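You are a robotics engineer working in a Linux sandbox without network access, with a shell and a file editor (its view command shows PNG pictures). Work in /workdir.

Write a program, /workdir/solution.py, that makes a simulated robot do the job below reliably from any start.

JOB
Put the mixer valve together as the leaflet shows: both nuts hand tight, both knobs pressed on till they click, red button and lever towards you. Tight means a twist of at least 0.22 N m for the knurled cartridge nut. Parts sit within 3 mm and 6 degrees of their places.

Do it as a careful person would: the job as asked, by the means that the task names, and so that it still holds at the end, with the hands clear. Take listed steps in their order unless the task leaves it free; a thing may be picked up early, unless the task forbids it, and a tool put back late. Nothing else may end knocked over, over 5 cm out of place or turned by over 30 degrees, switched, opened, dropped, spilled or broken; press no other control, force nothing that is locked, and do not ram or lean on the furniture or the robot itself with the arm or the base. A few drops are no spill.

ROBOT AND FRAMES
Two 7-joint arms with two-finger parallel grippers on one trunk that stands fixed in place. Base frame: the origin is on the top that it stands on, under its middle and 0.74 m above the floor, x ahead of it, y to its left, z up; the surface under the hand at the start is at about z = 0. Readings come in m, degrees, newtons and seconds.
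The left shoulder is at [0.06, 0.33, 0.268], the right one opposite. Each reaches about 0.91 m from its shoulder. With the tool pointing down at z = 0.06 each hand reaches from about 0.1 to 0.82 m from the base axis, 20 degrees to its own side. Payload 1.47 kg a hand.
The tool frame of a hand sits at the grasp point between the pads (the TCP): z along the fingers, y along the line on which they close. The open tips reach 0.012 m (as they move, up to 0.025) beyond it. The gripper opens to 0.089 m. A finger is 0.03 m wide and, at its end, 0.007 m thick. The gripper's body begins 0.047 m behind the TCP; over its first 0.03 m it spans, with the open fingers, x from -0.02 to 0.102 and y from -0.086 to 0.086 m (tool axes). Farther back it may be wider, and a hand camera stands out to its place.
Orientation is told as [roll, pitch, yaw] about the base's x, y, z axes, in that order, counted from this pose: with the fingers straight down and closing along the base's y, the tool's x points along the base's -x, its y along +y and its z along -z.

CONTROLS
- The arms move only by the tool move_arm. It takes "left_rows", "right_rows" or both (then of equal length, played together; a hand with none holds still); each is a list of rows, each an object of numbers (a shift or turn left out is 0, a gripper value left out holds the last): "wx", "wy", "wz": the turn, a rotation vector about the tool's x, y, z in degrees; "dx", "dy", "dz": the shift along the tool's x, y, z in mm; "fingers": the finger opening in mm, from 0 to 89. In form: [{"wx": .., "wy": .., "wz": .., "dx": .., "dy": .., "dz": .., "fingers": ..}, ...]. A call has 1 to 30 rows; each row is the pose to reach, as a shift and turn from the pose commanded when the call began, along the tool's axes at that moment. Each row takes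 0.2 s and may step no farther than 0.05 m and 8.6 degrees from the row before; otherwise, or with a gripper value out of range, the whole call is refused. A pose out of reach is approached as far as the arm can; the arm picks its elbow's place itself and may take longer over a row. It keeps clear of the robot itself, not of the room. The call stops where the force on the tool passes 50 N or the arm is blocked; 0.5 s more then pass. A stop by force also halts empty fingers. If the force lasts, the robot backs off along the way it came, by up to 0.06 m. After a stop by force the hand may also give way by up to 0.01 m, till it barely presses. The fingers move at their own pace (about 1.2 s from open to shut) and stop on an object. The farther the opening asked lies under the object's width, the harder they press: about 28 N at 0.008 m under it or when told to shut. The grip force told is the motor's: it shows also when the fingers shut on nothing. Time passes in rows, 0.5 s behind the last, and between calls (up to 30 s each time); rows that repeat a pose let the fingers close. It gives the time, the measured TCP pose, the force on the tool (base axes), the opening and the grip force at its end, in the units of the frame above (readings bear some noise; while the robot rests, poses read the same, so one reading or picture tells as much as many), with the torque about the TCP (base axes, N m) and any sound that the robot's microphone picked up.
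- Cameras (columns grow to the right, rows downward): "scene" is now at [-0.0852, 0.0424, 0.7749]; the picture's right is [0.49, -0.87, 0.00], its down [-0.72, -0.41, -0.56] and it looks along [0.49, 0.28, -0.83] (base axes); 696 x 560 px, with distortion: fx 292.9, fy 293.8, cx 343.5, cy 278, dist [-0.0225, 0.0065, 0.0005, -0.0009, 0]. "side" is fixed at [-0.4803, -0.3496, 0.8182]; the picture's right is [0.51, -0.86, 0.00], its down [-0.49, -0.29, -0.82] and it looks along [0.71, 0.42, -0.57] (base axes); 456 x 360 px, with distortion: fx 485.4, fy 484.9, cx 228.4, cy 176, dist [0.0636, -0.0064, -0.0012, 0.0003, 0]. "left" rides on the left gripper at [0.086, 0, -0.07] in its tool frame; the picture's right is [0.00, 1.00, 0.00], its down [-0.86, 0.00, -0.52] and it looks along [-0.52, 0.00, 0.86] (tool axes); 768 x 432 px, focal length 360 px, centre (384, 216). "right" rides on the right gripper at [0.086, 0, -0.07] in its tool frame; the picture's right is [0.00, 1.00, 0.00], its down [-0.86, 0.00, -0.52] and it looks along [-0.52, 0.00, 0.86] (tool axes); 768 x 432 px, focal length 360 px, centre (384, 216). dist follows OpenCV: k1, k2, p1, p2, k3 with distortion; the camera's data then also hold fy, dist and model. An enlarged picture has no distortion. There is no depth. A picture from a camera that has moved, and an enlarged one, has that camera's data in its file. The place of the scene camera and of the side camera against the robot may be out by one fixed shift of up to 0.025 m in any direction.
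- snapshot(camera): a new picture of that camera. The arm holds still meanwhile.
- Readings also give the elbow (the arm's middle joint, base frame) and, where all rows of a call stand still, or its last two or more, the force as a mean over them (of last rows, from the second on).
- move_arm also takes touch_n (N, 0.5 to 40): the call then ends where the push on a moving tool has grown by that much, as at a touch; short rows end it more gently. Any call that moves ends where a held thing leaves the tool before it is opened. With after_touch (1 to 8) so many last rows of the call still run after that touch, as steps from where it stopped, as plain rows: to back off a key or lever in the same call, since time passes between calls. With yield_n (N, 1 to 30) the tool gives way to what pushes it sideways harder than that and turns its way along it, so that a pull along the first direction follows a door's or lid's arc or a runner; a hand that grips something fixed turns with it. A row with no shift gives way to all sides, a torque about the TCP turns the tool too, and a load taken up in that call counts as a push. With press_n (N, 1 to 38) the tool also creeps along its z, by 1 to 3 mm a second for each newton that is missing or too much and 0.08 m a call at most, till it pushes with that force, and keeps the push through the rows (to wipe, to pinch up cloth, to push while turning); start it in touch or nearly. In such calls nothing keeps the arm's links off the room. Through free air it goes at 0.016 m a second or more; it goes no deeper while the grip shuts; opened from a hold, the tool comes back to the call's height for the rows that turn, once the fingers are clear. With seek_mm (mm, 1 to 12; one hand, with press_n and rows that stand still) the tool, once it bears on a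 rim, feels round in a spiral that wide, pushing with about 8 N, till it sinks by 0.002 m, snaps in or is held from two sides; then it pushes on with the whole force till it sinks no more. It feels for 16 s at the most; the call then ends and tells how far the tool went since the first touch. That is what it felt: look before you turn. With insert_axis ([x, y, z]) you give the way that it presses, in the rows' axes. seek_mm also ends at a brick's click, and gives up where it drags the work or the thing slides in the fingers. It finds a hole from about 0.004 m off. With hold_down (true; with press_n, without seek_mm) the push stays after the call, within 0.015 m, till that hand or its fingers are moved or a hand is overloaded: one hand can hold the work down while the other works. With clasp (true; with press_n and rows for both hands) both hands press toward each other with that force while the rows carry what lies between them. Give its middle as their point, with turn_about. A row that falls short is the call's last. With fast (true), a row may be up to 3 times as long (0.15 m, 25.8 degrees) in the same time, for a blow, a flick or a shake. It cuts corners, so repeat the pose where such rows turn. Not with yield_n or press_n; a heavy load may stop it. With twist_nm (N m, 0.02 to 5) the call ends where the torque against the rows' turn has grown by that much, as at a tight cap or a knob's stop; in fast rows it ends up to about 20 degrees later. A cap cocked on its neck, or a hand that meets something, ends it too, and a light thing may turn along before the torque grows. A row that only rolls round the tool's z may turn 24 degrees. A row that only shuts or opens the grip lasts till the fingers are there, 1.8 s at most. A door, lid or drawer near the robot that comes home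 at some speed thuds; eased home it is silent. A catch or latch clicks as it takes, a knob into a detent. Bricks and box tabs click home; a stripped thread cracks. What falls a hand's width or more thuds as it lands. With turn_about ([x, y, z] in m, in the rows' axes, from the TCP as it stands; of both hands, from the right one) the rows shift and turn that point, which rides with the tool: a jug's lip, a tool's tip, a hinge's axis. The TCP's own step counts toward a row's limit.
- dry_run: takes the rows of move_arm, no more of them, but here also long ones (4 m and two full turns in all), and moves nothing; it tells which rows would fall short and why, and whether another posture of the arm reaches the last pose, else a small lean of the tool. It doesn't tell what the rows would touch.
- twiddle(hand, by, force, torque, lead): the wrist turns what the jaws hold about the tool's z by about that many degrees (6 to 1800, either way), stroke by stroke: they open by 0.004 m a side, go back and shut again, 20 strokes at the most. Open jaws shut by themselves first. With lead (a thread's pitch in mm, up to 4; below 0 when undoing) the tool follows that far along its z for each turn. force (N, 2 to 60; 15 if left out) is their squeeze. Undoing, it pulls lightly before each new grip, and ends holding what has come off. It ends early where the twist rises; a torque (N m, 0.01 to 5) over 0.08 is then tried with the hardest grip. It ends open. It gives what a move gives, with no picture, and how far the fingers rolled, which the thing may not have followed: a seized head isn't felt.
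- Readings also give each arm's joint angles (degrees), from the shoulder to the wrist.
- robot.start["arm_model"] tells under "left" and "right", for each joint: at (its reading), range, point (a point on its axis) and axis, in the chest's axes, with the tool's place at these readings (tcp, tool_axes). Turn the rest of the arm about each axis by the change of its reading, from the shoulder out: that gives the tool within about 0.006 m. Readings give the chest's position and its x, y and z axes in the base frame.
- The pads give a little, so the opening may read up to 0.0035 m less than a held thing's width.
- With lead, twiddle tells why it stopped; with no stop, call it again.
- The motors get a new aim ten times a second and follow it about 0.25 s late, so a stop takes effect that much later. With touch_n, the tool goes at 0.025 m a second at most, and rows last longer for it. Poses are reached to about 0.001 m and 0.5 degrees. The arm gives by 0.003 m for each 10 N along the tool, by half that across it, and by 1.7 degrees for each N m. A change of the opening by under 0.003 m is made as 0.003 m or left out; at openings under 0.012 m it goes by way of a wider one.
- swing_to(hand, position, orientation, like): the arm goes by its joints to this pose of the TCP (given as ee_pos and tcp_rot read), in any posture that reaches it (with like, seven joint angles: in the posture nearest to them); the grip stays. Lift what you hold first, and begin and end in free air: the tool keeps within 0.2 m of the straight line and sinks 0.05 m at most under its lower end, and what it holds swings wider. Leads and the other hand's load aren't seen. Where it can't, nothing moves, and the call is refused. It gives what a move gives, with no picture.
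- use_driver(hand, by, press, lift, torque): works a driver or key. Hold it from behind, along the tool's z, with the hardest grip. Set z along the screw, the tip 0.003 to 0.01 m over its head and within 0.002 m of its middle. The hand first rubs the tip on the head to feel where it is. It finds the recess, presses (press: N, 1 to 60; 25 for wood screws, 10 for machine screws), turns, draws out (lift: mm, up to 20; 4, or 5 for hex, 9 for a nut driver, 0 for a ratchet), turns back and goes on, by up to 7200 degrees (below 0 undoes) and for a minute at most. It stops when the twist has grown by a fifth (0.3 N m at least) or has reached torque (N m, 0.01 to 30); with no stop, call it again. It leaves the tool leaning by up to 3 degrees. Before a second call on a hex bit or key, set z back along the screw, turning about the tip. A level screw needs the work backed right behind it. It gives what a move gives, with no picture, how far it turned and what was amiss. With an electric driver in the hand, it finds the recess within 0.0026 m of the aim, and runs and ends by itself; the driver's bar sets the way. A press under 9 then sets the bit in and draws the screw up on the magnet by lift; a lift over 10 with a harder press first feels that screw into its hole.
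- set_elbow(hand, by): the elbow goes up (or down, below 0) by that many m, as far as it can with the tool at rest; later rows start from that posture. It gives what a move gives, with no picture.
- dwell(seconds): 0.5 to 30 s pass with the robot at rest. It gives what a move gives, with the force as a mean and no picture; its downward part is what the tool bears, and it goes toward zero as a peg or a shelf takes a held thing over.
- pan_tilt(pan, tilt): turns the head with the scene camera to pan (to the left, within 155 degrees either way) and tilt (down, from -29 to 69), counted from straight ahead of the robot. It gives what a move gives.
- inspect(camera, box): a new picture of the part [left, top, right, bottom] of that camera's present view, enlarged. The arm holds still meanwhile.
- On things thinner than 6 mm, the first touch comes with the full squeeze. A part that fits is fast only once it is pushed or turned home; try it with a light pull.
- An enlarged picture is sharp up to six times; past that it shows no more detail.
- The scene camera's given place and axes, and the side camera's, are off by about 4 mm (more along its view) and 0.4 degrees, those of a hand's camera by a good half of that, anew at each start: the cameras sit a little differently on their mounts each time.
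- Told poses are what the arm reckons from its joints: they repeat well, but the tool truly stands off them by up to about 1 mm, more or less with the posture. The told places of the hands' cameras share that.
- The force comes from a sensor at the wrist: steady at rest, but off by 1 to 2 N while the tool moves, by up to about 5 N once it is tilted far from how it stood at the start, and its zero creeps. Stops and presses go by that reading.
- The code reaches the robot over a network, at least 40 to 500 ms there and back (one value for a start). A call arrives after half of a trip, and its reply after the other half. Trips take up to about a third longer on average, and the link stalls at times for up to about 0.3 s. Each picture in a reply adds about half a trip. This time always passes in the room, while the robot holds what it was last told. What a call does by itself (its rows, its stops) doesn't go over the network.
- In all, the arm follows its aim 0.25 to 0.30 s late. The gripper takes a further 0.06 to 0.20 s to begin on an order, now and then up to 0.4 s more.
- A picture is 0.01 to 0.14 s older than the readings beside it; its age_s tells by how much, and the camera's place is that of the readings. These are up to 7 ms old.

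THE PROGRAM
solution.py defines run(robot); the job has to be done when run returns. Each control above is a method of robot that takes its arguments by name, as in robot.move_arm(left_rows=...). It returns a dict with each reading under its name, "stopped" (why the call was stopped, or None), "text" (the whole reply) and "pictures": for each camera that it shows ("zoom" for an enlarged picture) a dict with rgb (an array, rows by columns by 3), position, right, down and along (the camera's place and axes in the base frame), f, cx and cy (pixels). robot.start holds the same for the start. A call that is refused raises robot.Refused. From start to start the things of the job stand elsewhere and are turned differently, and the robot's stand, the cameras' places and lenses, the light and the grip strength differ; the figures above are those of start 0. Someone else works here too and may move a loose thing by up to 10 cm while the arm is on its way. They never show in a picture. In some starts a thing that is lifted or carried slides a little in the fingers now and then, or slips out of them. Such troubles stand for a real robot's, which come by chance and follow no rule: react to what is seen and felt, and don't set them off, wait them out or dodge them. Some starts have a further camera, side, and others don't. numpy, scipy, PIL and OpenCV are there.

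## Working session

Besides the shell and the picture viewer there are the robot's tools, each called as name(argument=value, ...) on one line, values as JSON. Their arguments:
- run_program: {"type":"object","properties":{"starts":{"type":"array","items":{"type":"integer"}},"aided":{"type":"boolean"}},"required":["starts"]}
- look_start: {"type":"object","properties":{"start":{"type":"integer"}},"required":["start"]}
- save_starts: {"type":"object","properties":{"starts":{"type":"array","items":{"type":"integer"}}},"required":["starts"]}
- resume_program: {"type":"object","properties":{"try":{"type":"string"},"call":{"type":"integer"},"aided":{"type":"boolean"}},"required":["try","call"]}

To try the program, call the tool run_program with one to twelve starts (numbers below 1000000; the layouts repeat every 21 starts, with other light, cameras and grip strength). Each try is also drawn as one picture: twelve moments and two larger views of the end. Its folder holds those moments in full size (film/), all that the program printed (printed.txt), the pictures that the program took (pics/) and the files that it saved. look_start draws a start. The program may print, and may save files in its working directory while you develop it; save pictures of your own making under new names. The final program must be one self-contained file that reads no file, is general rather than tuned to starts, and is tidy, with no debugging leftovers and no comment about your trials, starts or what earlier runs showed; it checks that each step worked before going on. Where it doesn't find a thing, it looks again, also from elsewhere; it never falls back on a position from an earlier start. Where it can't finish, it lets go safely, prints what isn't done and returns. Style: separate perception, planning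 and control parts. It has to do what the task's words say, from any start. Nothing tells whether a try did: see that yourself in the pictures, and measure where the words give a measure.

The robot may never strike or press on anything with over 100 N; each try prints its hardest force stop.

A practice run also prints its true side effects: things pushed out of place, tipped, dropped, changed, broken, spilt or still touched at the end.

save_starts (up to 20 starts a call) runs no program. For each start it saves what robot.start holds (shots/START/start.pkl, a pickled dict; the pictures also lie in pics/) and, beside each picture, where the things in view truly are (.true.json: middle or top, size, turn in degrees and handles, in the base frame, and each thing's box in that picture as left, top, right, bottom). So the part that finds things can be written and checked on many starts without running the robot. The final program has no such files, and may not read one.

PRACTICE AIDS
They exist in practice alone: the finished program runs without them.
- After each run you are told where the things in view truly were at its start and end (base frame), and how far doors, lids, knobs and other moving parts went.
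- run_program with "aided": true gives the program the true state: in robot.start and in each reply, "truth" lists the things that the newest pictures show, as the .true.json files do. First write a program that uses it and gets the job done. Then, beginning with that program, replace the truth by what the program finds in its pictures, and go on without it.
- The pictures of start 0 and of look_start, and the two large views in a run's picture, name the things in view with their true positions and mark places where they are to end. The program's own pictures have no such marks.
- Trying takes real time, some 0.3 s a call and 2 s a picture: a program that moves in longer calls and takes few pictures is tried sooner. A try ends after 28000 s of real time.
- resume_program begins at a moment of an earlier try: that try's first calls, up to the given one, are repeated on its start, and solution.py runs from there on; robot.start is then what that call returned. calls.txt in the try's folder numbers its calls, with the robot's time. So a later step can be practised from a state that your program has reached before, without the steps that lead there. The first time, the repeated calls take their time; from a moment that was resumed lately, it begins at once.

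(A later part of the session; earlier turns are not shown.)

View /workdir/runs/002_start0/pics/002_zoom.png

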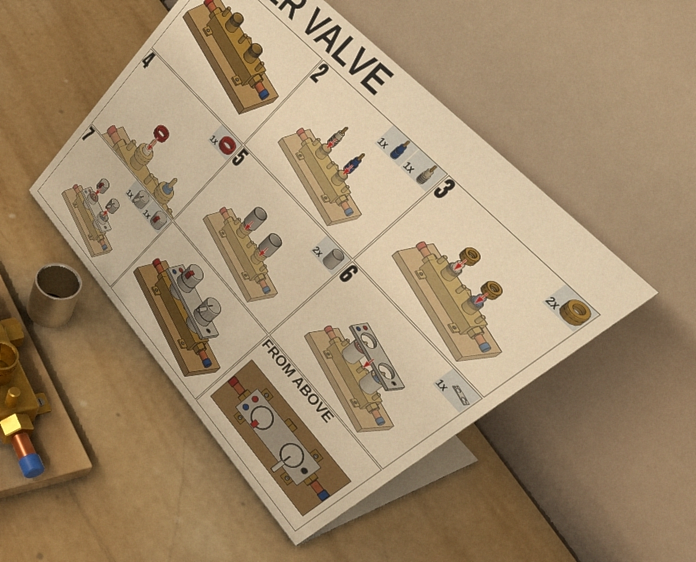

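View /workdir/runs/002_start0/film.png

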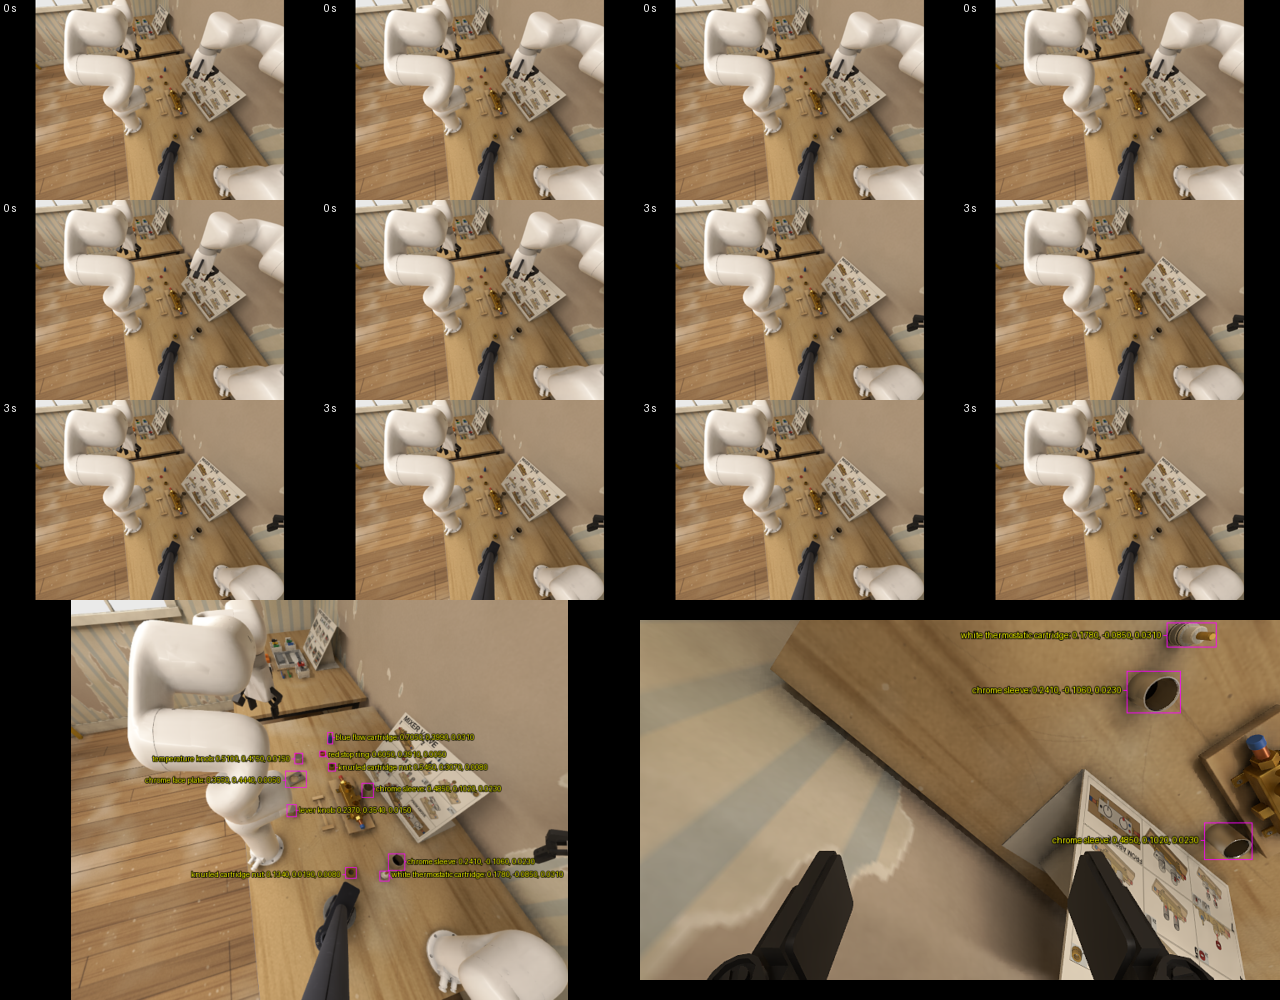

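```bash
cd /workdir; mkdir -p tools; cat > tools/mont.py <<'E'
import sys
from PIL import Image, ImageDraw
def mont(files,out,cols=2,scale=1.0):
    ims=[Image.open(f).convert('RGB') for f in files]
    ims=[i.resize((int(i.width*scale),int(i.height*scale)),Image.LANCZOS) for i in ims]
    w=max(i.width for i in ims);h=max(i.height for i in ims)
    rows=(len(ims)+cols-1)//cols
    W=Image.new('RGB',(w*cols,h*rows))
    d=ImageDraw.Draw(W)
    for k,i in enumerate(ims):
        W.paste(i,((k%cols)*w,(k//cols)*h)); d.text(((k%cols)*w+3,(k//cols)*h+3),files[k].split('/')[-1],fill=(0,255,255))
    W.save(out)
if __name__=='__main__':
    mont(sys.argv[4:],sys.argv[1],int(sys.argv[2]),float(sys.argv[3]))
E
python3 tools/mont.py /tmp/a.png 2 1 runs/002_start0/pics/00[3-6]_zoom.png;python3 tools/mont.py /tmp/b.png 2 1 runs/002_start0/pics/00[7-9]_zoom.png runs/002_start0/pics/01*_zoom.png
```

```text
(no output)
```

View /tmp/a.png

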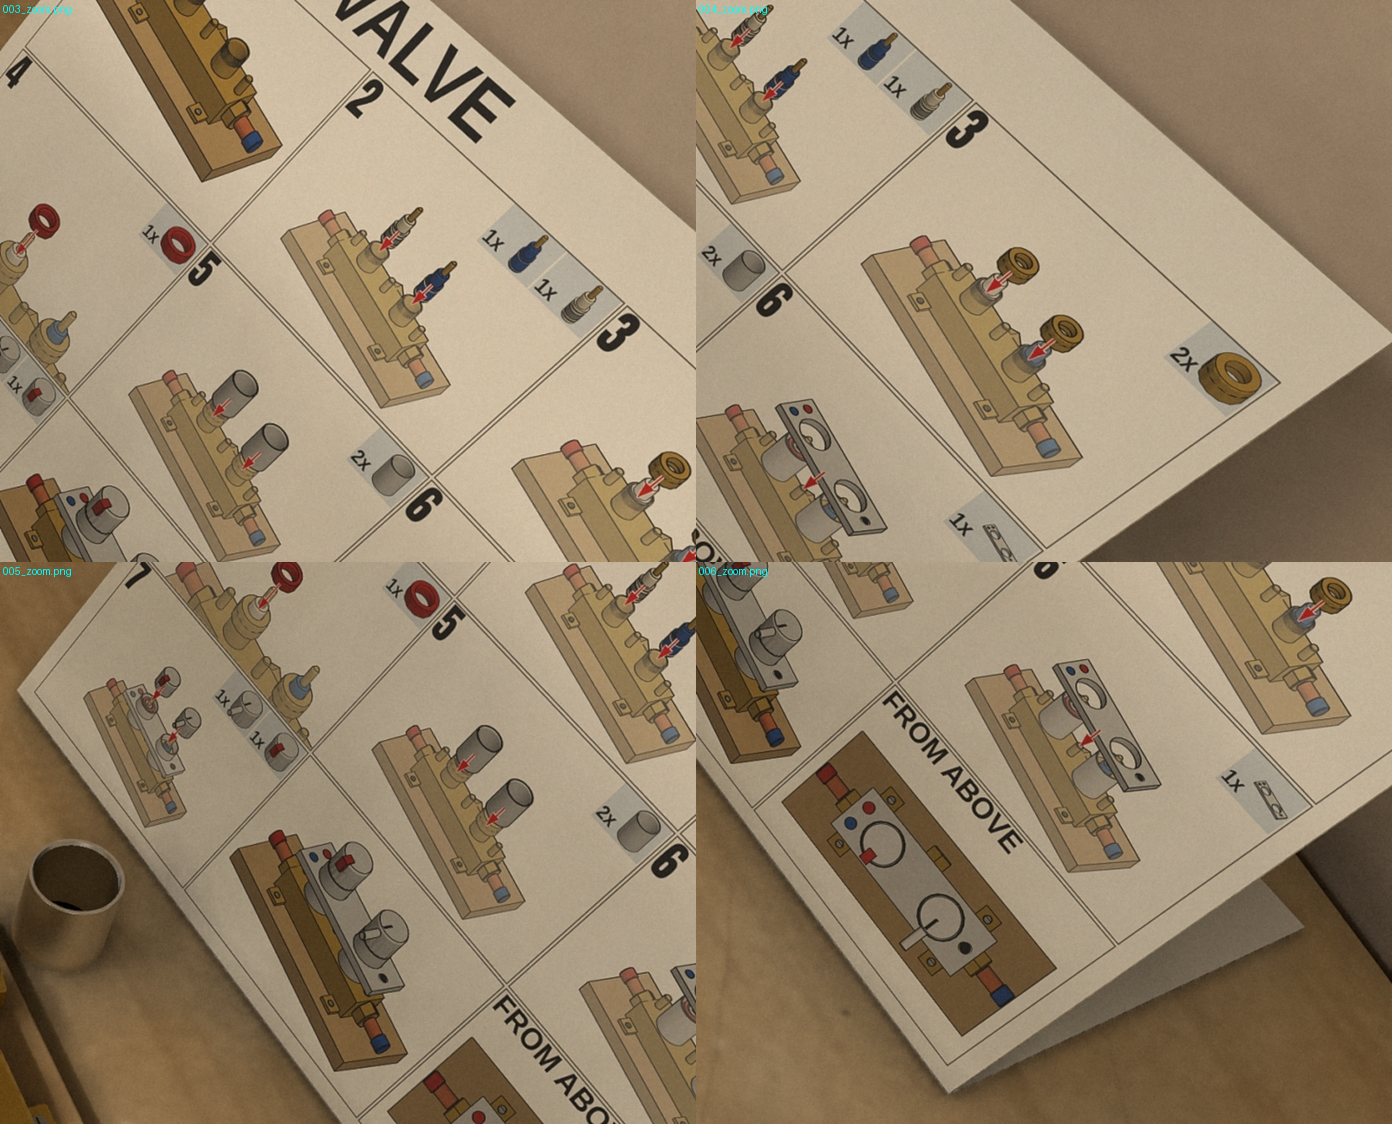

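View /tmp/b.png

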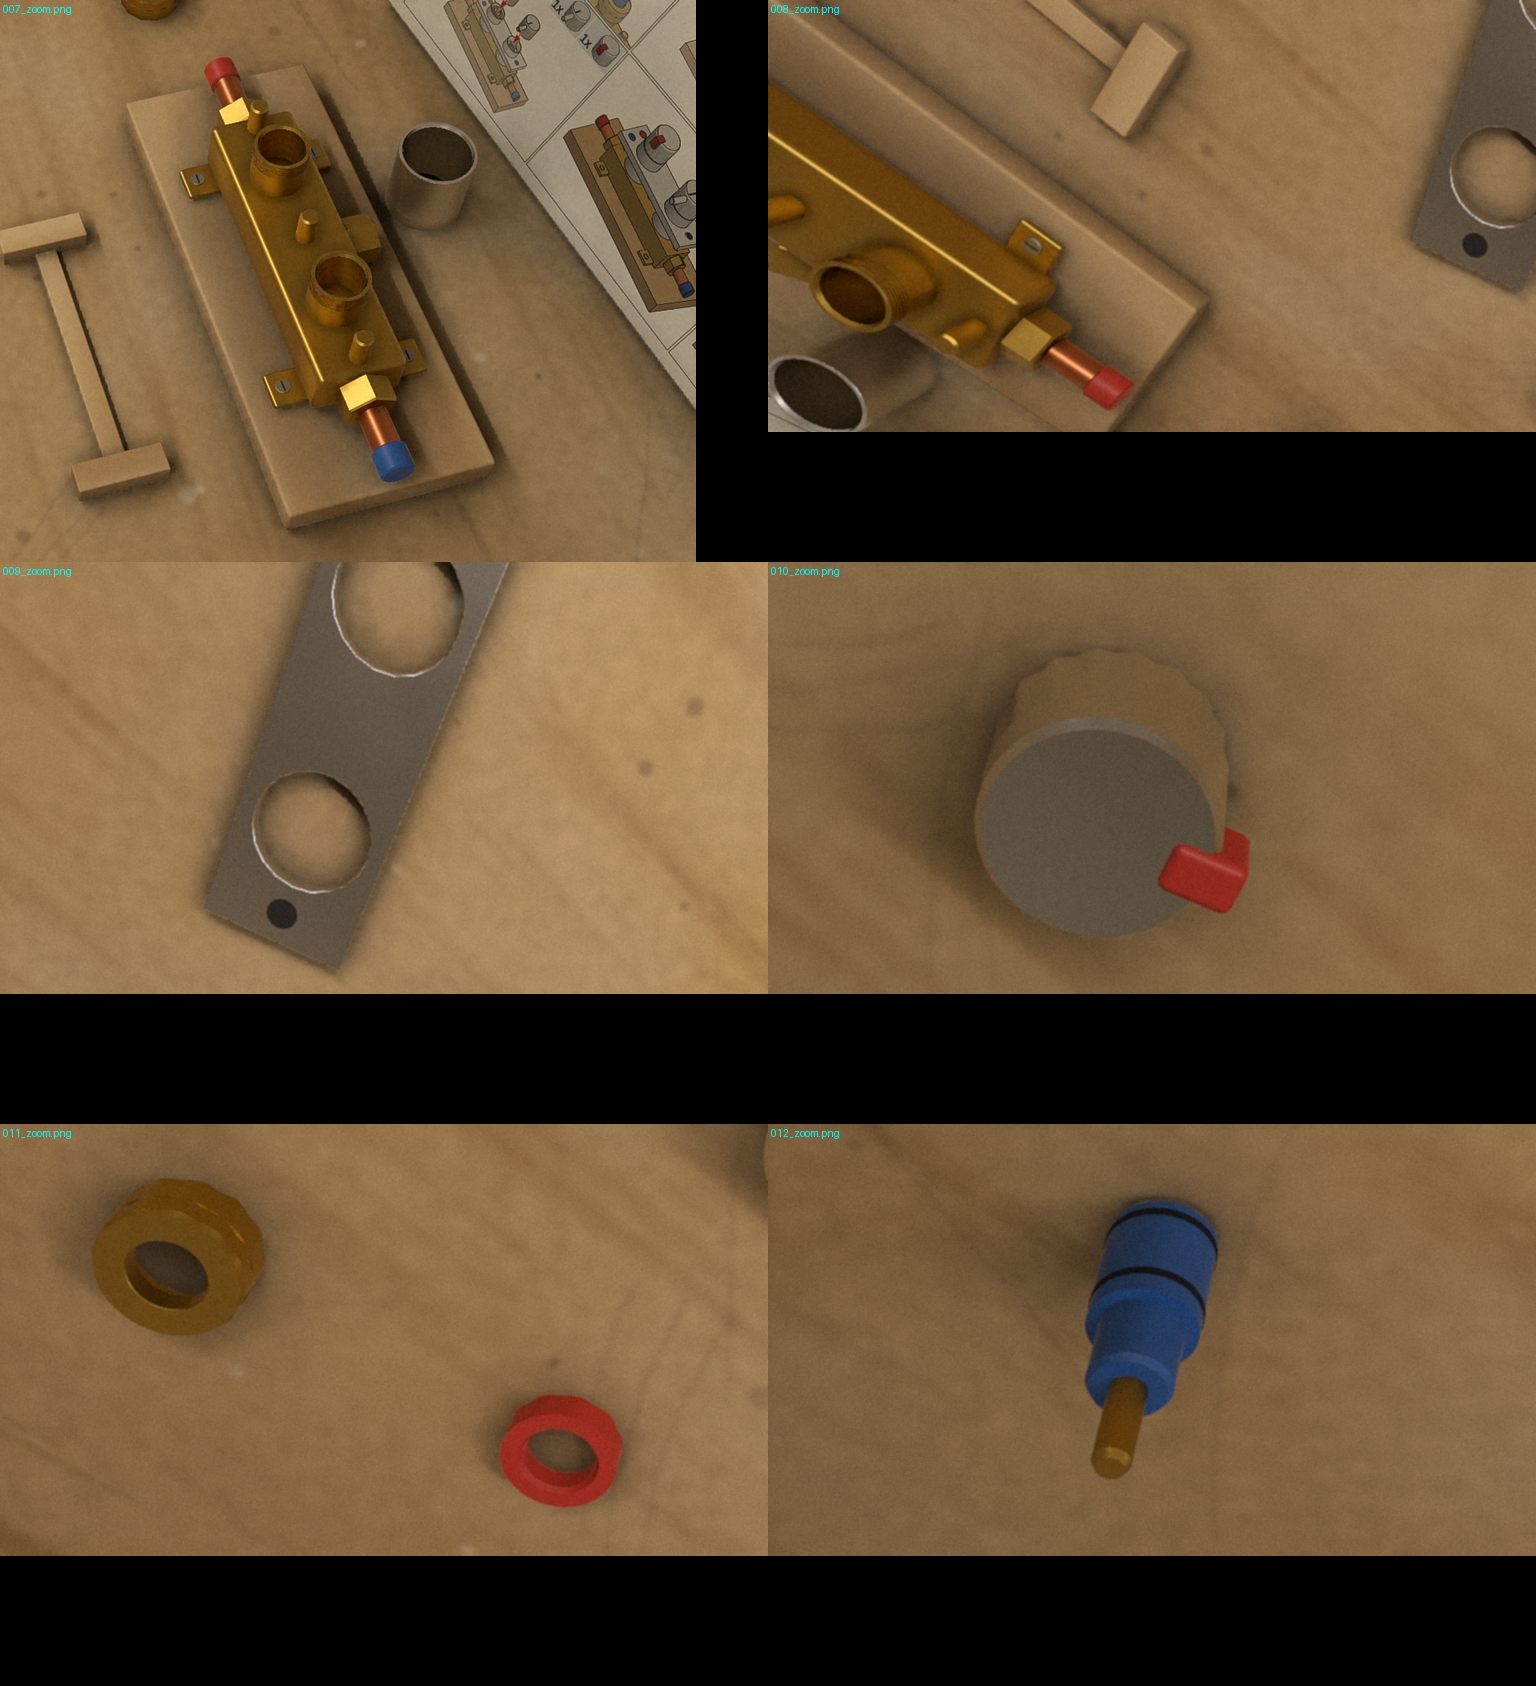

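```bash
cd /workdir; python3 -c "
from PIL import Image
W=Image.new('RGB',(480*4,400*4))
for k,i in enumerate(range(6,20)):
    W.paste(Image.open(f'shots/{i}/pics/000_scene.png').crop((120,100,600,500)),((k%4)*480,(k//4)*400))
W.save(f'/tmp/a.png')
"

```

```text
(no output)
```

View /tmp/a.png

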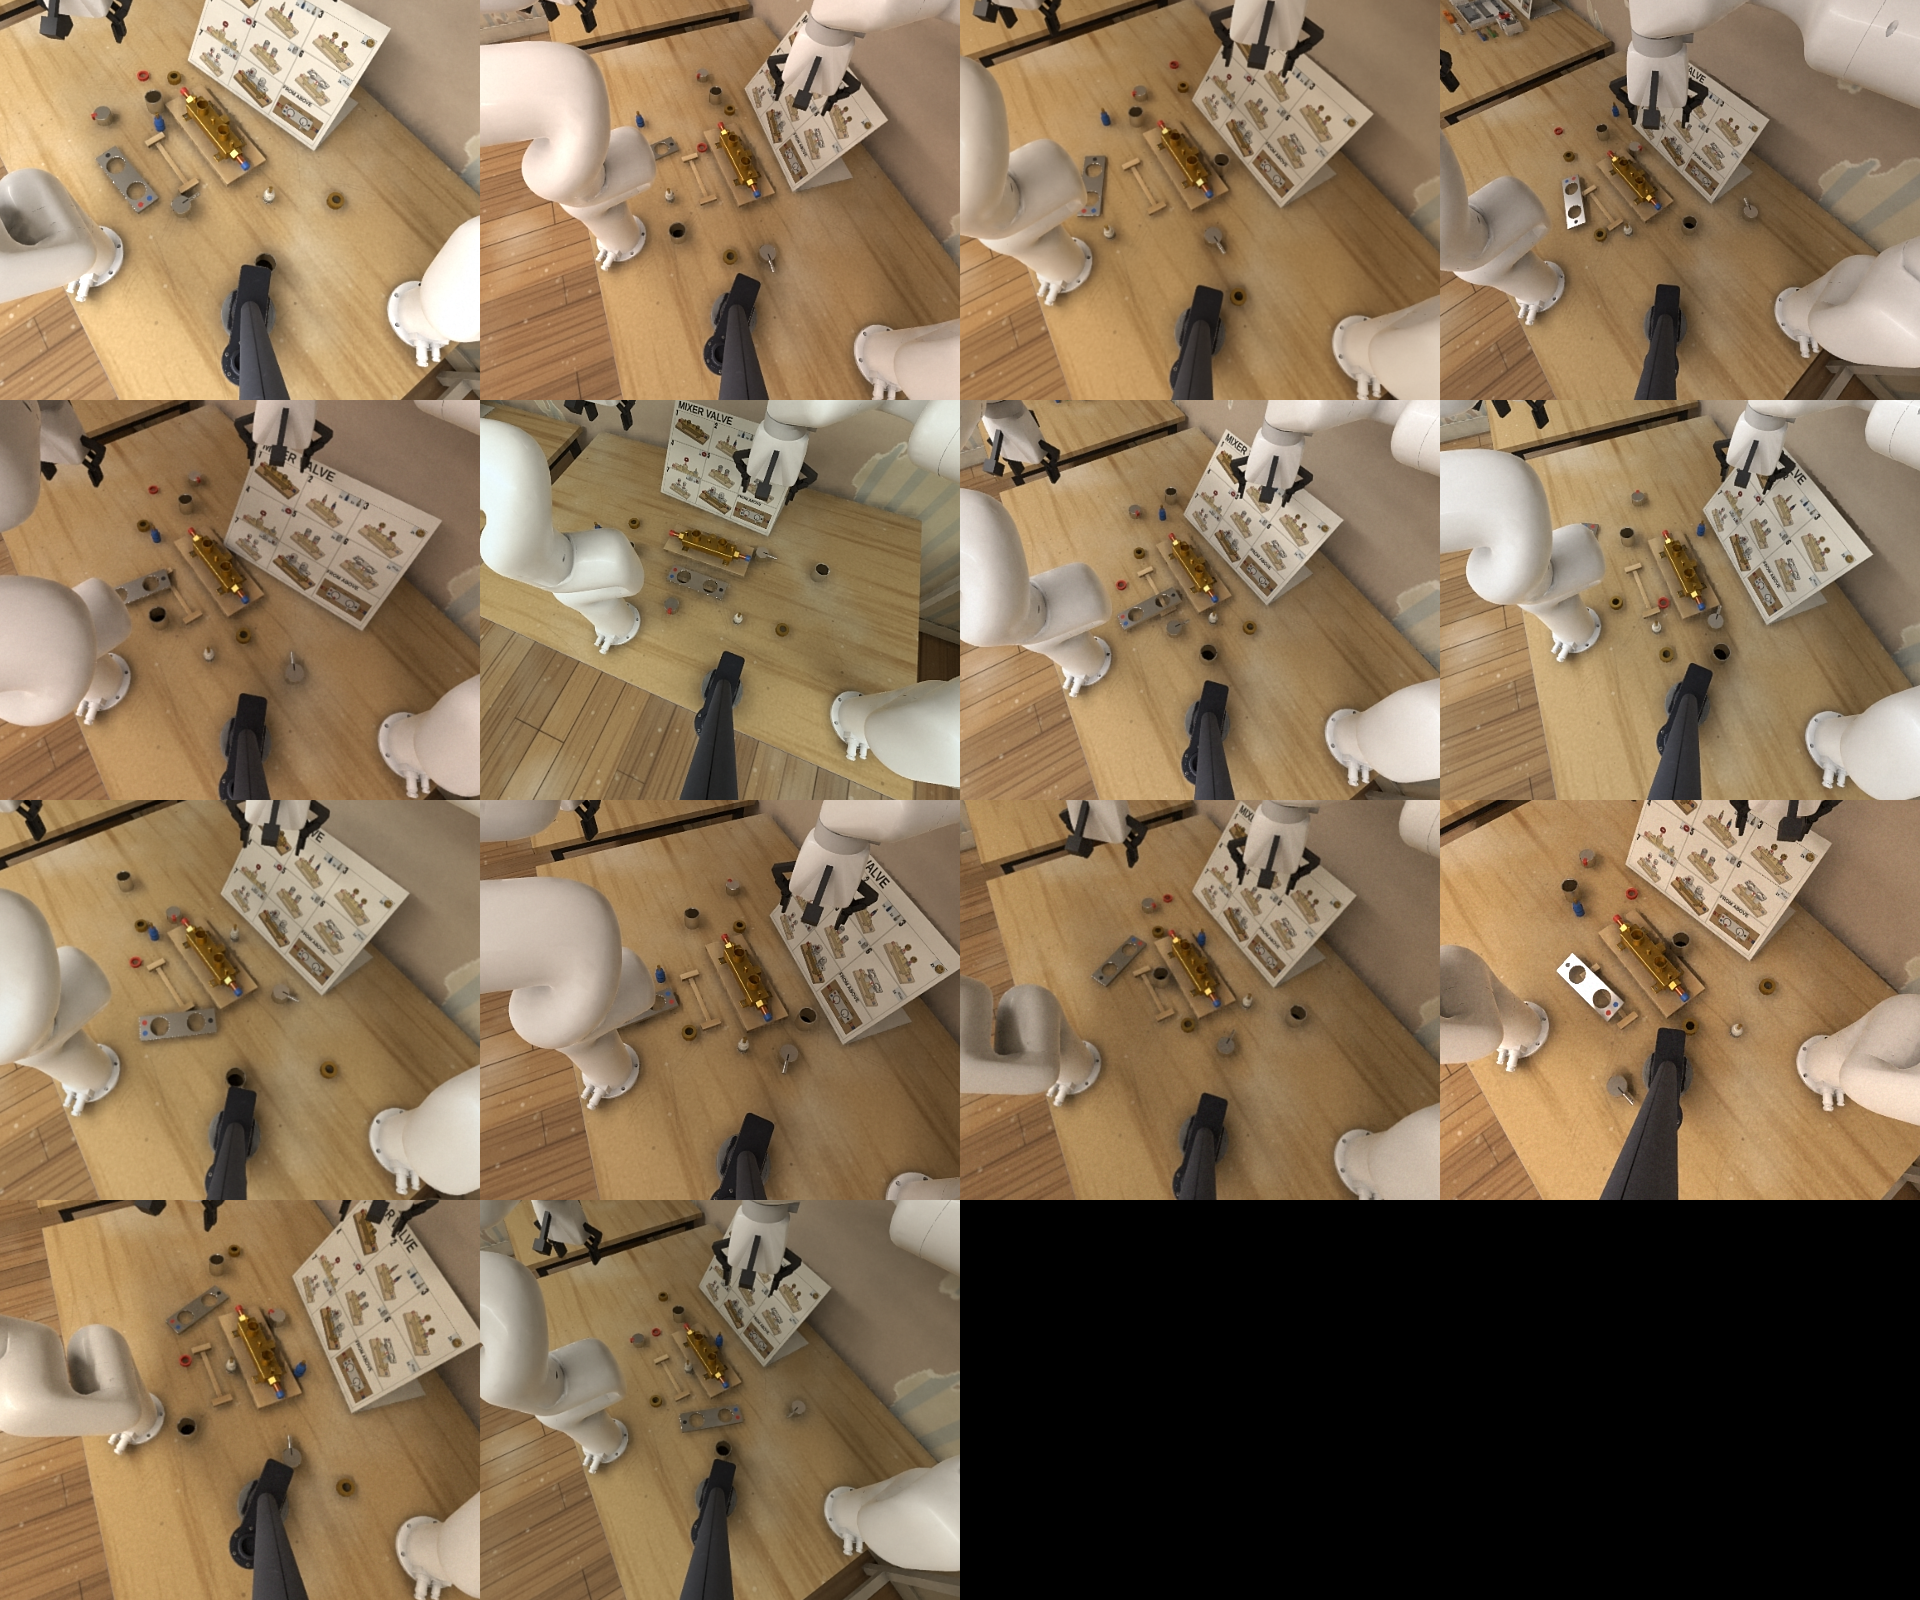

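```bash
cd /workdir; cat > /tmp/lay.py <<'E'
import pickle,json,glob
import numpy as np
from scipy.spatial.transform import Rotation as Ro
np.set_printoptions(precision=4,suppress=True,linewidth=200)
R0=np.diag([-1.,1,-1])
sizes=set()
for i in range(20):
    th={}
    for f in glob.glob(f'shots/{i}/pics/*.true.json'):
        for t in json.load(open(f))['things']:
            th[(t['name'],tuple(t['centre']))]=t
            sizes.add((t['name'],tuple(t['size']),t['tilt'],tuple(t['foot_top_z'])))
    s=pickle.load(open(f'shots/{i}/start.pkl','rb'))
    out=[]
    for h in ('left','right'):
        R=Ro.from_euler('xyz',s[h+'_tcp_rot'],degrees=True).as_matrix()@R0
        p=s['pictures'][h]
        out.append(np.r_[R.T@(p['position']-s[h+'_ee_pos']),R.T@p['along'],p['f'],p['cx']])
    print(i,*out, s['pictures']['scene']['f'],s['pictures']['scene']['rgb'].shape)
for s in sorted(sizes): print(s)
E
python3 /tmp/lay.py; python3 tools/mont.py /tmp/a.png 2 1 shots/15/pics/000_{left,right,side,scene}.png
```

```text
0 [  0.084   -0.0002  -0.0693  -0.5168   0.       0.8561 360.     384.    ] [  0.0867  -0.001   -0.0703  -0.5158  -0.0007   0.8567 360.     384.    ] 292.9 (560, 696, 3)
1 [  0.0857  -0.001   -0.0695  -0.5162  -0.0009   0.8565 360.     384.    ] [  0.0861   0.001   -0.0704  -0.5162  -0.0001   0.8565 360.     384.    ] 300.0 (560, 696, 3)
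2 [  0.0863  -0.0011  -0.0693  -0.5184   0.0001   0.8552 360.     384.    ] [  0.0858   0.0014  -0.0703  -0.5177  -0.0006   0.8556 360.     384.    ] 279.6 (560, 696, 3)
3 [  0.0853  -0.0009  -0.0693  -0.5173   0.0009   0.8558 360.     384.    ] [  0.0865   0.0008  -0.0703  -0.5175  -0.0007   0.8556 360.     384.    ] 319.5 (560, 696, 3)
4 [  0.0859  -0.001   -0.0697  -0.5168  -0.0009   0.8561 360.     384.    ] [  0.086    0.0008  -0.0699  -0.5175  -0.0012   0.8558 360.     384.    ] 298.1 (560, 696, 3)
5 [  0.0869   0.0003  -0.0693  -0.5176  -0.0008   0.8556 360.     384.    ] [  0.0847   0.0003  -0.0701  -0.5172   0.0004   0.8559 360.     384.    ] 332.7 (560, 696, 3)
6 [  0.0866  -0.0006  -0.0692  -0.5167   0.0004   0.8561 360.     384.    ] [  0.0852   0.0009  -0.0702  -0.517    0.0009   0.856  360.     384.    ] 368.5 (560, 696, 3)
7 [  0.0851  -0.0013  -0.0695  -0.5181   0.0011   0.8553 360.     384.    ] [  0.0865   0.0008  -0.0701  -0.5176   0.001    0.8557 360.     384.    ] 303.3 (560, 696, 3)
8 [  0.0852   0.0011  -0.0693  -0.5173  -0.0016   0.8559 360.     384.    ] [  0.0856  -0.0011  -0.0703  -0.5168  -0.0012   0.8561 360.     384.    ] 333.8 (560, 696, 3)
9 [  0.084   -0.      -0.0692  -0.5161   0.       0.8566 360.     384.    ] [  0.087   -0.0006  -0.07    -0.5169  -0.0005   0.8561 360.     384.    ] 280.8 (560, 696, 3)
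10 [  0.0866  -0.0001  -0.0693  -0.5178  -0.0001   0.8556 360.     384.    ] [  0.0846   0.0009  -0.0697  -0.5183   0.0002   0.8553 360.     384.    ] 338.5 (560, 696, 3)
11 [  0.0848   0.0011  -0.0693  -0.5174  -0.0006   0.8558 360.     384.    ] [  0.0857  -0.0013  -0.0701  -0.5177   0.0008   0.8556 360.     384.    ] 277.2 (560, 696, 3)
12 [  0.0869   0.0004  -0.0694  -0.5167  -0.001    0.8562 360.     384.    ] [  0.0847   0.0008  -0.0703  -0.5163  -0.0021   0.8564 360.     384.    ] 294.3 (560, 696, 3)
13 [  0.0844   0.0002  -0.0695  -0.5154   0.002    0.857  360.     384.    ] [  0.0868  -0.0011  -0.0701  -0.5162   0.0027   0.8564 360.     384.    ] 300.3 (560, 696, 3)
14 [  0.0849   0.0011  -0.0693  -0.5179  -0.0013   0.8554 360.     384.    ] [  0.0856  -0.0019  -0.0703  -0.5178  -0.0014   0.8555 360.     384.    ] 341.3 (560, 696, 3)
15 [  0.0869  -0.0002  -0.0692  -0.5179  -0.0002   0.8554 360.     384.    ] [  0.0851   0.0012  -0.0701  -0.5176   0.0014   0.8556 360.     384.    ] 348.8 (560, 696, 3)
16 [  0.085    0.0008  -0.0696  -0.5171   0.0016   0.8559 360.     384.    ] [  0.0857  -0.0012  -0.0702  -0.5177   0.0007   0.8556 360.     384.    ] 325.6 (560, 696, 3)
17 [  0.0845   0.0002  -0.0699  -0.5168   0.0018   0.8561 360.     384.    ] [  0.086   -0.0009  -0.0702  -0.516    0.0016   0.8565 360.     384.    ] 348.0 (560, 696, 3)
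18 [  0.0869  -0.0008  -0.0695  -0.5168  -0.002    0.856  360.     384.    ] [  0.0854   0.0011  -0.0703  -0.5168  -0.0013   0.8561 360.     384.    ] 343.9 (560, 696, 3)
19 [  0.0843   0.0005  -0.0692  -0.5164  -0.0007   0.8563 360.     384.    ] [  0.0864  -0.0014  -0.0701  -0.5163   0.0004   0.8564 360.     384.    ] 276.4 (560, 696, 3)
('blue flow cartridge', (0.024, 0.024, 0.063), 0, (0.0, 0.063))
('chrome face plate', (0.176, 0.056, 0.009), 0, (0.0, 0.009))
('chrome face plate', (0.176, 0.056, 0.009), 0, (0.009, 0.018))
('chrome face plate', (0.176, 0.056, 0.009), 0, (0.012, 0.021))
('chrome face plate', (0.176, 0.056, 0.009), 4, (0.0, 0.022))
('chrome face plate', (0.176, 0.056, 0.009), 5, (0.0, 0.024))
('chrome face plate', (0.176, 0.056, 0.009), 9, (0.0, 0.025))
('chrome face plate', (0.176, 0.056, 0.009), 13, (0.0, 0.022))
('chrome face plate', (0.176, 0.056, 0.009), 14, (0.0, 0.022))
('chrome face plate', (0.176, 0.056, 0.009), 17, (0.0, 0.025))
('chrome sleeve', (0.042, 0.042, 0.045), 0, (0.0, 0.045))
('knurled cartridge nut', (0.036, 0.036, 0.016), 0, (0.0, 0.016))
('leaflet', (0.42, 0.193, 0.265), 0, (0.0, 0.265))
('lever knob', (0.042, 0.069, 0.029), 0, (0.0, 0.029))
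('lever knob', (0.042, 0.069, 0.029), 1, (0.0, 0.031))
('red stop ring', (0.03, 0.03, 0.009), 0, (0.0, 0.009))
('temperature knob', (0.042, 0.047, 0.03), 0, (0.0, 0.031))
('white thermostatic cartridge', (0.024, 0.024, 0.063), 0, (0.0, 0.063))
```

View /tmp/a.png

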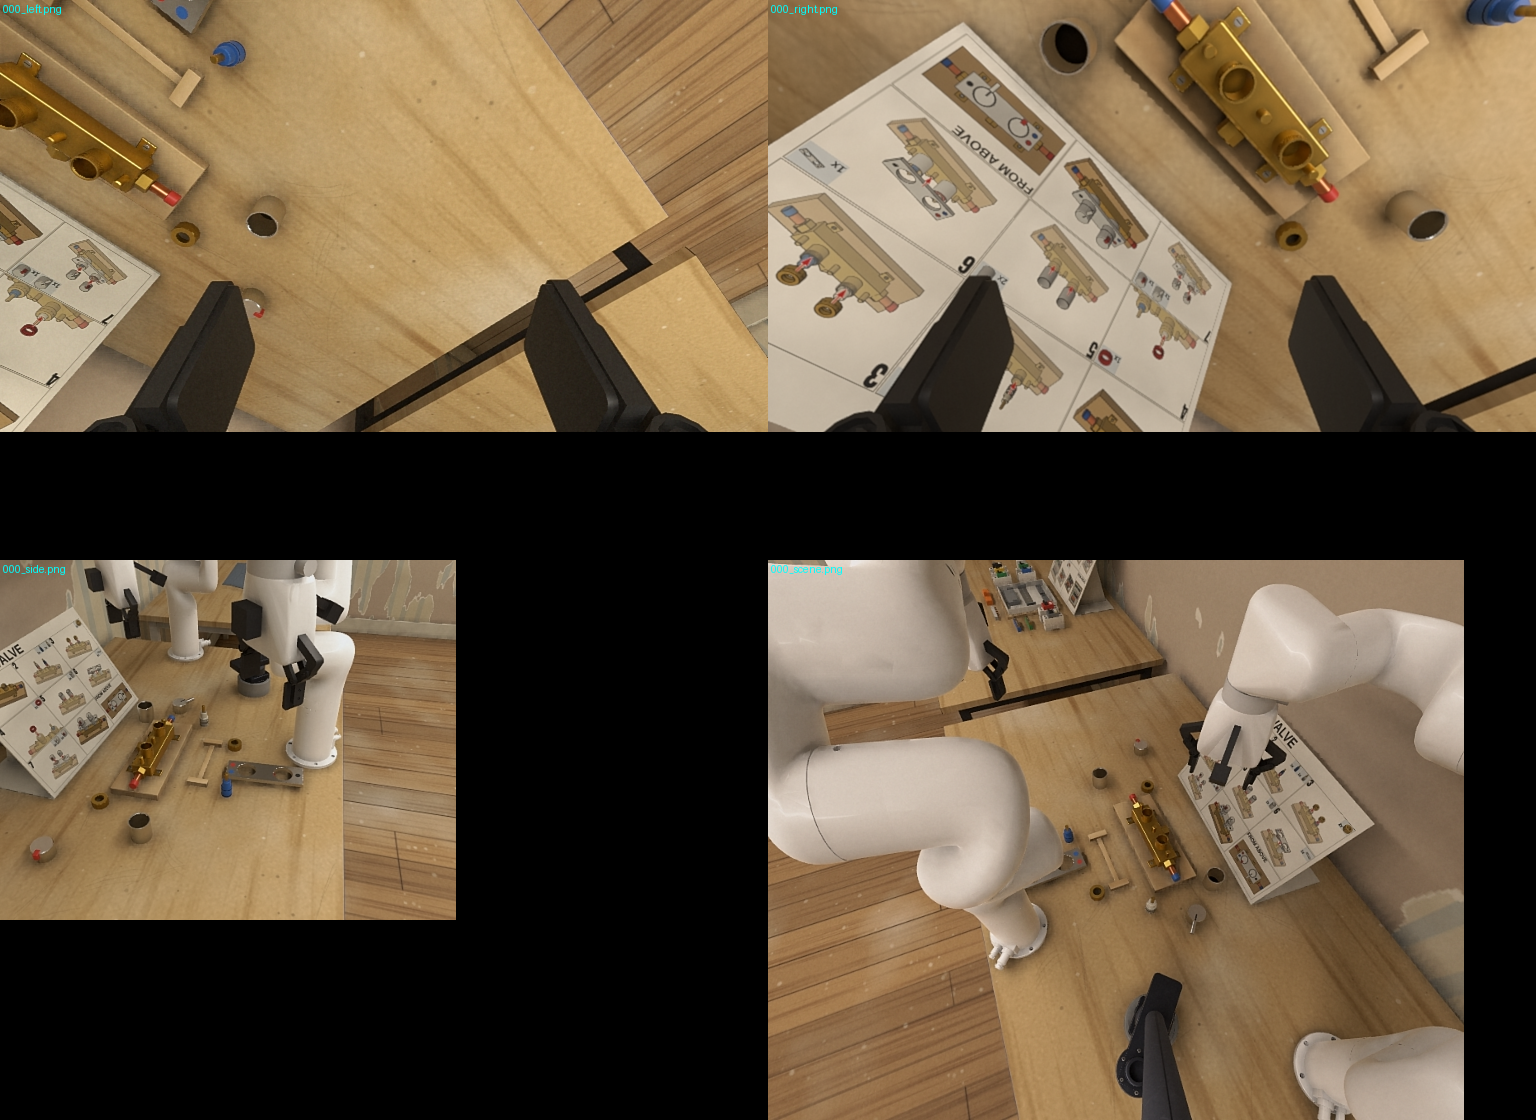

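```bash
cd /workdir; cat > explib.py <<'E'
import numpy as np, time, pickle, os
from scipy.spatial.transform import Rotation as Ro
R0=np.diag([-1.,1,-1])
def rot(rpy): return Ro.from_euler('xyz',rpy,degrees=True).as_matrix()@R0
class A:
    def __init__(s,robot,hand):
        s.robot=robot;s.h=hand;s.sync(robot.start)
    def sync(s,r):
        s.p=np.array(r[s.h+'_ee_pos']);s.R=rot(r[s.h+'_tcp_rot']);s.r=r
    def rows(s,p,R,f=None,step=0.04,ast=8,hold=0):
        d=s.R.T@(np.array(p)-s.p)*1000;w=np.degrees(Ro.from_matrix(s.R.T@R).as_rotvec())
        n=int(max(1,np.ceil(np.linalg.norm(d)/1000/step),np.ceil(np.linalg.norm(w)/ast)))
        rows=[]
        for k in list(range(1,n+1))+[n]*hold:
            a=k/n
            row=dict(zip(('dx','dy','dz','wx','wy','wz'),map(float,np.r_[d*a,w*a])))
            if f is not None: row['fingers']=f
            rows.append(row)
        return rows
    def go(s,p,R=None,f=None,step=0.04,ast=8,hold=0,**kw):
        if R is None:R=s.R
        elif np.ndim(R)==0:R=rot([0,0,R])
        elif np.ndim(R)==1:R=rot(R)
        rows=s.rows(p,R,f,step,ast,hold)
        t=time.time()
        r=s.robot.move_arm(**{s.h+'_rows':rows},**kw)
        s.r=r
        if r['stopped']: s.sync(r)
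        else: s.p=np.array(p,float);s.R=R
        s.dt=time.time()-t
        return r
    def brief(s,tag=''):
        r=s.r;h=s.h
        print(tag,r['time'],r[h+'_ee_pos'],r[h+'_tcp_rot'],'F',r[h+'_contact_force'],'M',r[h+'_moment'],'w',r[h+'_width'],r[h+'_gripper_force'],r['stopped'],[l for l in r['text'].split('\n') if not l.startswith(('left','right','chest','head','time'))])
    def zoom(s,pic,P,rad):
        v=np.array(P)-pic['position'];z=v@pic['along'];u=pic['cx']+pic['f']*(v@pic['right'])/z;w=pic['cy']+pic['f']*(v@pic['down'])/z
        hh=max(36,pic['f']*rad/z);ww=hh*768/432
        hh=min(hh,216);ww=min(ww,384)
        u=np.clip(u,ww,768-ww);w=np.clip(w,hh,432-hh)
        return s.robot.inspect(camera=s.h,box=[int(u-ww),int(w-hh),int(u+ww),int(w+hh)])
E
cat > solution.py <<'E'
import sys,os,time
sys.path.insert(0,'/workdir')
import numpy as np
from explib import *
def run(robot):
    print(os.getcwd(),os.listdir('.'))
    L=A(robot,'left');Rr=A(robot,'right')
    Rr.go([0.2,-0.15,0.35]);Rr.brief();print(Rr.dt,list(Rr.r['pictures']),list(Rr.r))
    c=np.array([0.394,0.137,0])
    log=[]
    for yaw,z in ((-45,0.2),(-45,0.14),(0,0.14),(45,0.14),(-45,0.16),(-90,0.14),(-135,0.14)):
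        R=rot([0,0,yaw])
        L.go(c+[0,0,z],R,hold=1);L.brief()
        pic=L.r['pictures']['left']
        Rm=rot(L.r['left_tcp_rot'])
        print(L.dt,Rm.T@(pic['position']-L.r['left_ee_pos']),Rm.T@pic['along'],L.r['left_joint angles'])
        for b in ([0.363,0.107,0.065],[0.4246,0.1676,0.065]):
            t=time.time();L.zoom(pic,b,0.028);print(time.time()-t)
    print(robot.dry_run(left_rows=[dict(dx=900)]))
E
```

```text
(no output)
```

run_program(starts=[0])

```text
start 0: the program crashed; ended at 5 s after 2 calls; force stops 0; side effects: none; picture: runs/003_start0/film.png
truly, at the start (base frame, m): white thermostatic cartridge middle [0.178, -0.085, 0.031], turned 144.0 degrees; chrome sleeve middle [0.485, 0.102, 0.023], turned -135.0 degrees; blue flow cartridge middle [0.705, 0.399, 0.031], turned 117.0 degrees; chrome sleeve middle [0.241, -0.106, 0.023], turned -159.0 degrees; red stop ring middle [0.605, 0.391, 0.005], turned -111.0 degrees; chrome face plate middle [0.355, 0.444, 0.005], turned -26.0 degrees; knurled cartridge nut middle [0.545, 0.307, 0.008], turned -95.0 degrees; temperature knob middle [0.51, 0.475, 0.015], turned 154.0 degrees; knurled cartridge nut middle [0.134, 0.019, 0.008], turned 37.0 degrees; lever knob middle [0.237, 0.354, 0.015], turned -168.0 degrees; leaflet middle [0.563, -0.05, 0.133], turned -127.0 degrees
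truly, at the end (base frame, m): white thermostatic cartridge middle [0.178, -0.085, 0.031], turned 144.0 degrees; chrome sleeve middle [0.485, 0.102, 0.023], turned -135.0 degrees; blue flow cartridge middle [0.705, 0.399, 0.031], turned 117.0 degrees; chrome sleeve middle [0.241, -0.106, 0.023], turned -159.0 degrees; red stop ring middle [0.605, 0.391, 0.005], turned -111.0 degrees; chrome face plate middle [0.355, 0.444, 0.005], turned -26.0 degrees; knurled cartridge nut middle [0.545, 0.307, 0.008], turned -95.0 degrees; temperature knob middle [0.51, 0.475, 0.015], turned 154.0 degrees; knurled cartridge nut middle [0.134, 0.019, 0.008], turned 37.0 degrees; lever knob middle [0.237, 0.354, 0.015], turned -168.0 degrees; leaflet middle [0.563, -0.05, 0.133], turned -127.0 degrees
/workdir/runs/003_start0 ['.link', 'solution.py', 'printed.txt', 'pics']
 2.2 [0.1996, -0.1498, 0.3499] [0.1, 0.0, 0.0] F [-0.2, -0.1, 0.2] M [0.02, -0.03, 0.0] w 0.0888 0.1 None []
2.8158392906188965 [] ['stopped', 'text', 'time', 'left_ee_pos', 'left_tcp_rot', 'left_contact_force', 'left_moment', 'left_width', 'left_gripper_force', 'left_joint angles', 'left_elbow', 'right_ee_pos', 'right_tcp_rot', 'right_contact_force', 'right_moment', 'right_width', 'right_gripper_force', 'right_joint angles', 'right_elbow', "right joints allow a turn about the tool's z of", 'chest position', 'chest axes', 'head pan, tilt', 'pictures']
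 5.1 [0.3938, 0.1366, 0.1999] [-0.1, -0.1, -44.8] F [0.0, 0.3, 0.0] M [-0.04, 0.02, -0.01] w 0.0888 0.1 None []
Traceback (most recent call last):
  File "solution.py", line 14, in run
    pic=L.r['pictures']['left']
        ~~~~~~~~~~~~~~~^^^^^^^^
KeyError: 'left'
```

```bash
cd /workdir; python3 - <<'E'
s=open('solution.py').read()
s=s.replace("pic=L.r['pictures']['left']","t=time.time();pic=robot.snapshot(camera='left')['pictures']['left'];print('snap',time.time()-t,L.r[\"left joints allow a turn about the tool's z of\"])")
open('solution.py','w').write(s)
E
```

```text
(no output)
```

run_program(starts=[0], aided=true)

```text
start 0: the program ran to its end; ended at 19 s after 30 calls; force stops 0; side effects: none; picture: runs/004_start0/film.png
truly, at the start (base frame, m): white thermostatic cartridge middle [0.178, -0.085, 0.031], turned 144.0 degrees; chrome sleeve middle [0.485, 0.102, 0.023], turned -135.0 degrees; blue flow cartridge middle [0.705, 0.399, 0.031], turned 117.0 degrees; chrome sleeve middle [0.241, -0.106, 0.023], turned -159.0 degrees; red stop ring middle [0.605, 0.391, 0.005], turned -111.0 degrees; chrome face plate middle [0.355, 0.444, 0.005], turned -26.0 degrees; knurled cartridge nut middle [0.545, 0.307, 0.008], turned -95.0 degrees; temperature knob middle [0.51, 0.475, 0.015], turned 154.0 degrees; knurled cartridge nut middle [0.134, 0.019, 0.008], turned 37.0 degrees; lever knob middle [0.237, 0.354, 0.015], turned -168.0 degrees; leaflet middle [0.563, -0.05, 0.133], turned -127.0 degrees
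truly, at the end (base frame, m): white thermostatic cartridge middle [0.178, -0.085, 0.031], turned 144.0 degrees; chrome sleeve middle [0.485, 0.102, 0.023], turned -135.0 degrees; blue flow cartridge middle [0.705, 0.399, 0.031], turned 117.0 degrees; chrome sleeve middle [0.241, -0.106, 0.023], turned -159.0 degrees; red stop ring middle [0.605, 0.391, 0.005], turned -111.0 degrees; chrome face plate middle [0.355, 0.444, 0.005], turned -26.0 degrees; knurled cartridge nut middle [0.545, 0.307, 0.008], turned -95.0 degrees; temperature knob middle [0.51, 0.475, 0.015], turned 154.0 degrees; knurled cartridge nut middle [0.134, 0.019, 0.008], turned 37.0 degrees; lever knob middle [0.237, 0.354, 0.015], turned -168.0 degrees; leaflet middle [0.563, -0.05, 0.133], turned -127.0 degrees
068496704 [ 0.08640025  0.00158037 -0.06915684] [-5.17471753e-01 -7.58573255e-04  8.55712323e-01] [-49.1, -35.2, 75.0, 139.2, 40.7, 58.8, 55.4]
0.9350299835205078
0.8170993328094482
 18.3 [0.3936, 0.1369, 0.14] [0.1, -0.1, -168.3] F [-0.2, 0.0, 0.1] M [-0.01, -0.02, 0.0] w 0.0888 0.1 None []
snap 1.1946909427642822 [210.0, -180.0]
3.403224468231201 [ 0.08734779  0.00036299 -0.06905203] [-5.18986126e-01  2.99116242e-04  8.54808927e-01] [-42.3, -25.6, 70.1, 140.5, 30.8, 53.1, 17.8]
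1.0794956684112549
1.0233738422393799
{'stopped': None, 'text': 'left hand would fall short: row 1 (row 1: the arm is stretched; short by 0.523 m and 0.0 degrees; no clear posture reaches the last pose from here)', 'left hand would fall short': 'row 1 (row 1: the arm is stretched; short by 0.523 m and 0.0 degrees; no clear posture reaches the last pose from here)', 'truth': [{'name': 'white thermostatic cartridge', 'centre': [0.178, -0.085, 0.031], 'size': [0.024, 0.024, 0.063], 'yaw': 144.0, 'tilt': 0, 'foot_top_z': [0.0, 0.063]}, {'name': 'chrome sleeve', 'centre': [0.485, 0.102, 0.023], 'size': [0.042, 0.042, 0.045], 'yaw': -135.0, 'tilt': 0, 'foot_top_z': [0.0, 0.045]}, {'name': 'blue flow cartridge', 'centre': [0.705, 0.399, 0.031], 'size': [0.024, 0.024, 0.063], 'yaw': 117.0, 'tilt': 0, 'foot_top_z': [0.0, 0.063]}, {'name': 'chrome sleeve', 'centre': [0.241, -0.106, 0.023], 'size': [0.042, 0.042, 0.045], 'yaw': -159.0, 'tilt': 0, 'foot_top_z': [0.0, 0.045]}, {'name': 'red stop ring', 'centre': [0.605, 0.391, 0.005], 'size': [0.03, 0.03, 0.009], 'yaw': -111.0, 'tilt': 0, 'foot_top_z': [0.0, 0.009]}, {'name': 'chrome face plate', 'centre': [0.355, 0.444, 0.005], 'size': [0.176, 0.056, 0.009], 'yaw': -26.0, 'tilt': 0, 'foot_top_z': [0.0, 0.009]}, {'name': 'knurled cartridge nut', 'centre': [0.545, 0.307, 0.008], 'size': [0.036, 0.036, 0.016], 'yaw': -95.0, 'tilt': 0, 'foot_top_z': [0.0, 0.016]}, {'name': 'temperature knob', 'centre': [0.51, 0.475, 0.015], 'size': [0.042, 0.047, 0.03], 'yaw': 154.0, 'tilt': 0, 'foot_top_z': [0.0, 0.031]}, {'name': 'knurled cartridge nut', 'centre': [0.134, 0.019, 0.008], 'size': [0.036, 0.036, 0.016], 'yaw': 37.0, 'tilt': 0, 'foot_top_z': [0.0, 0.016]}, {'name': 'lever knob', 'centre': [0.237, 0.354, 0.015], 'size': [0.042, 0.069, 0.029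], 'yaw': -168.0, 'tilt': 0, 'foot_top_z': [0.0, 0.029]}, {'name': 'leaflet', 'centre': [0.563, -0.05, 0.133], 'size': [0.42, 0.193, 0.265], 'yaw': -127.0, 'tilt': 0, 'foot_top_z': [0.0, 0.265]}], 'pictures': {}}
```

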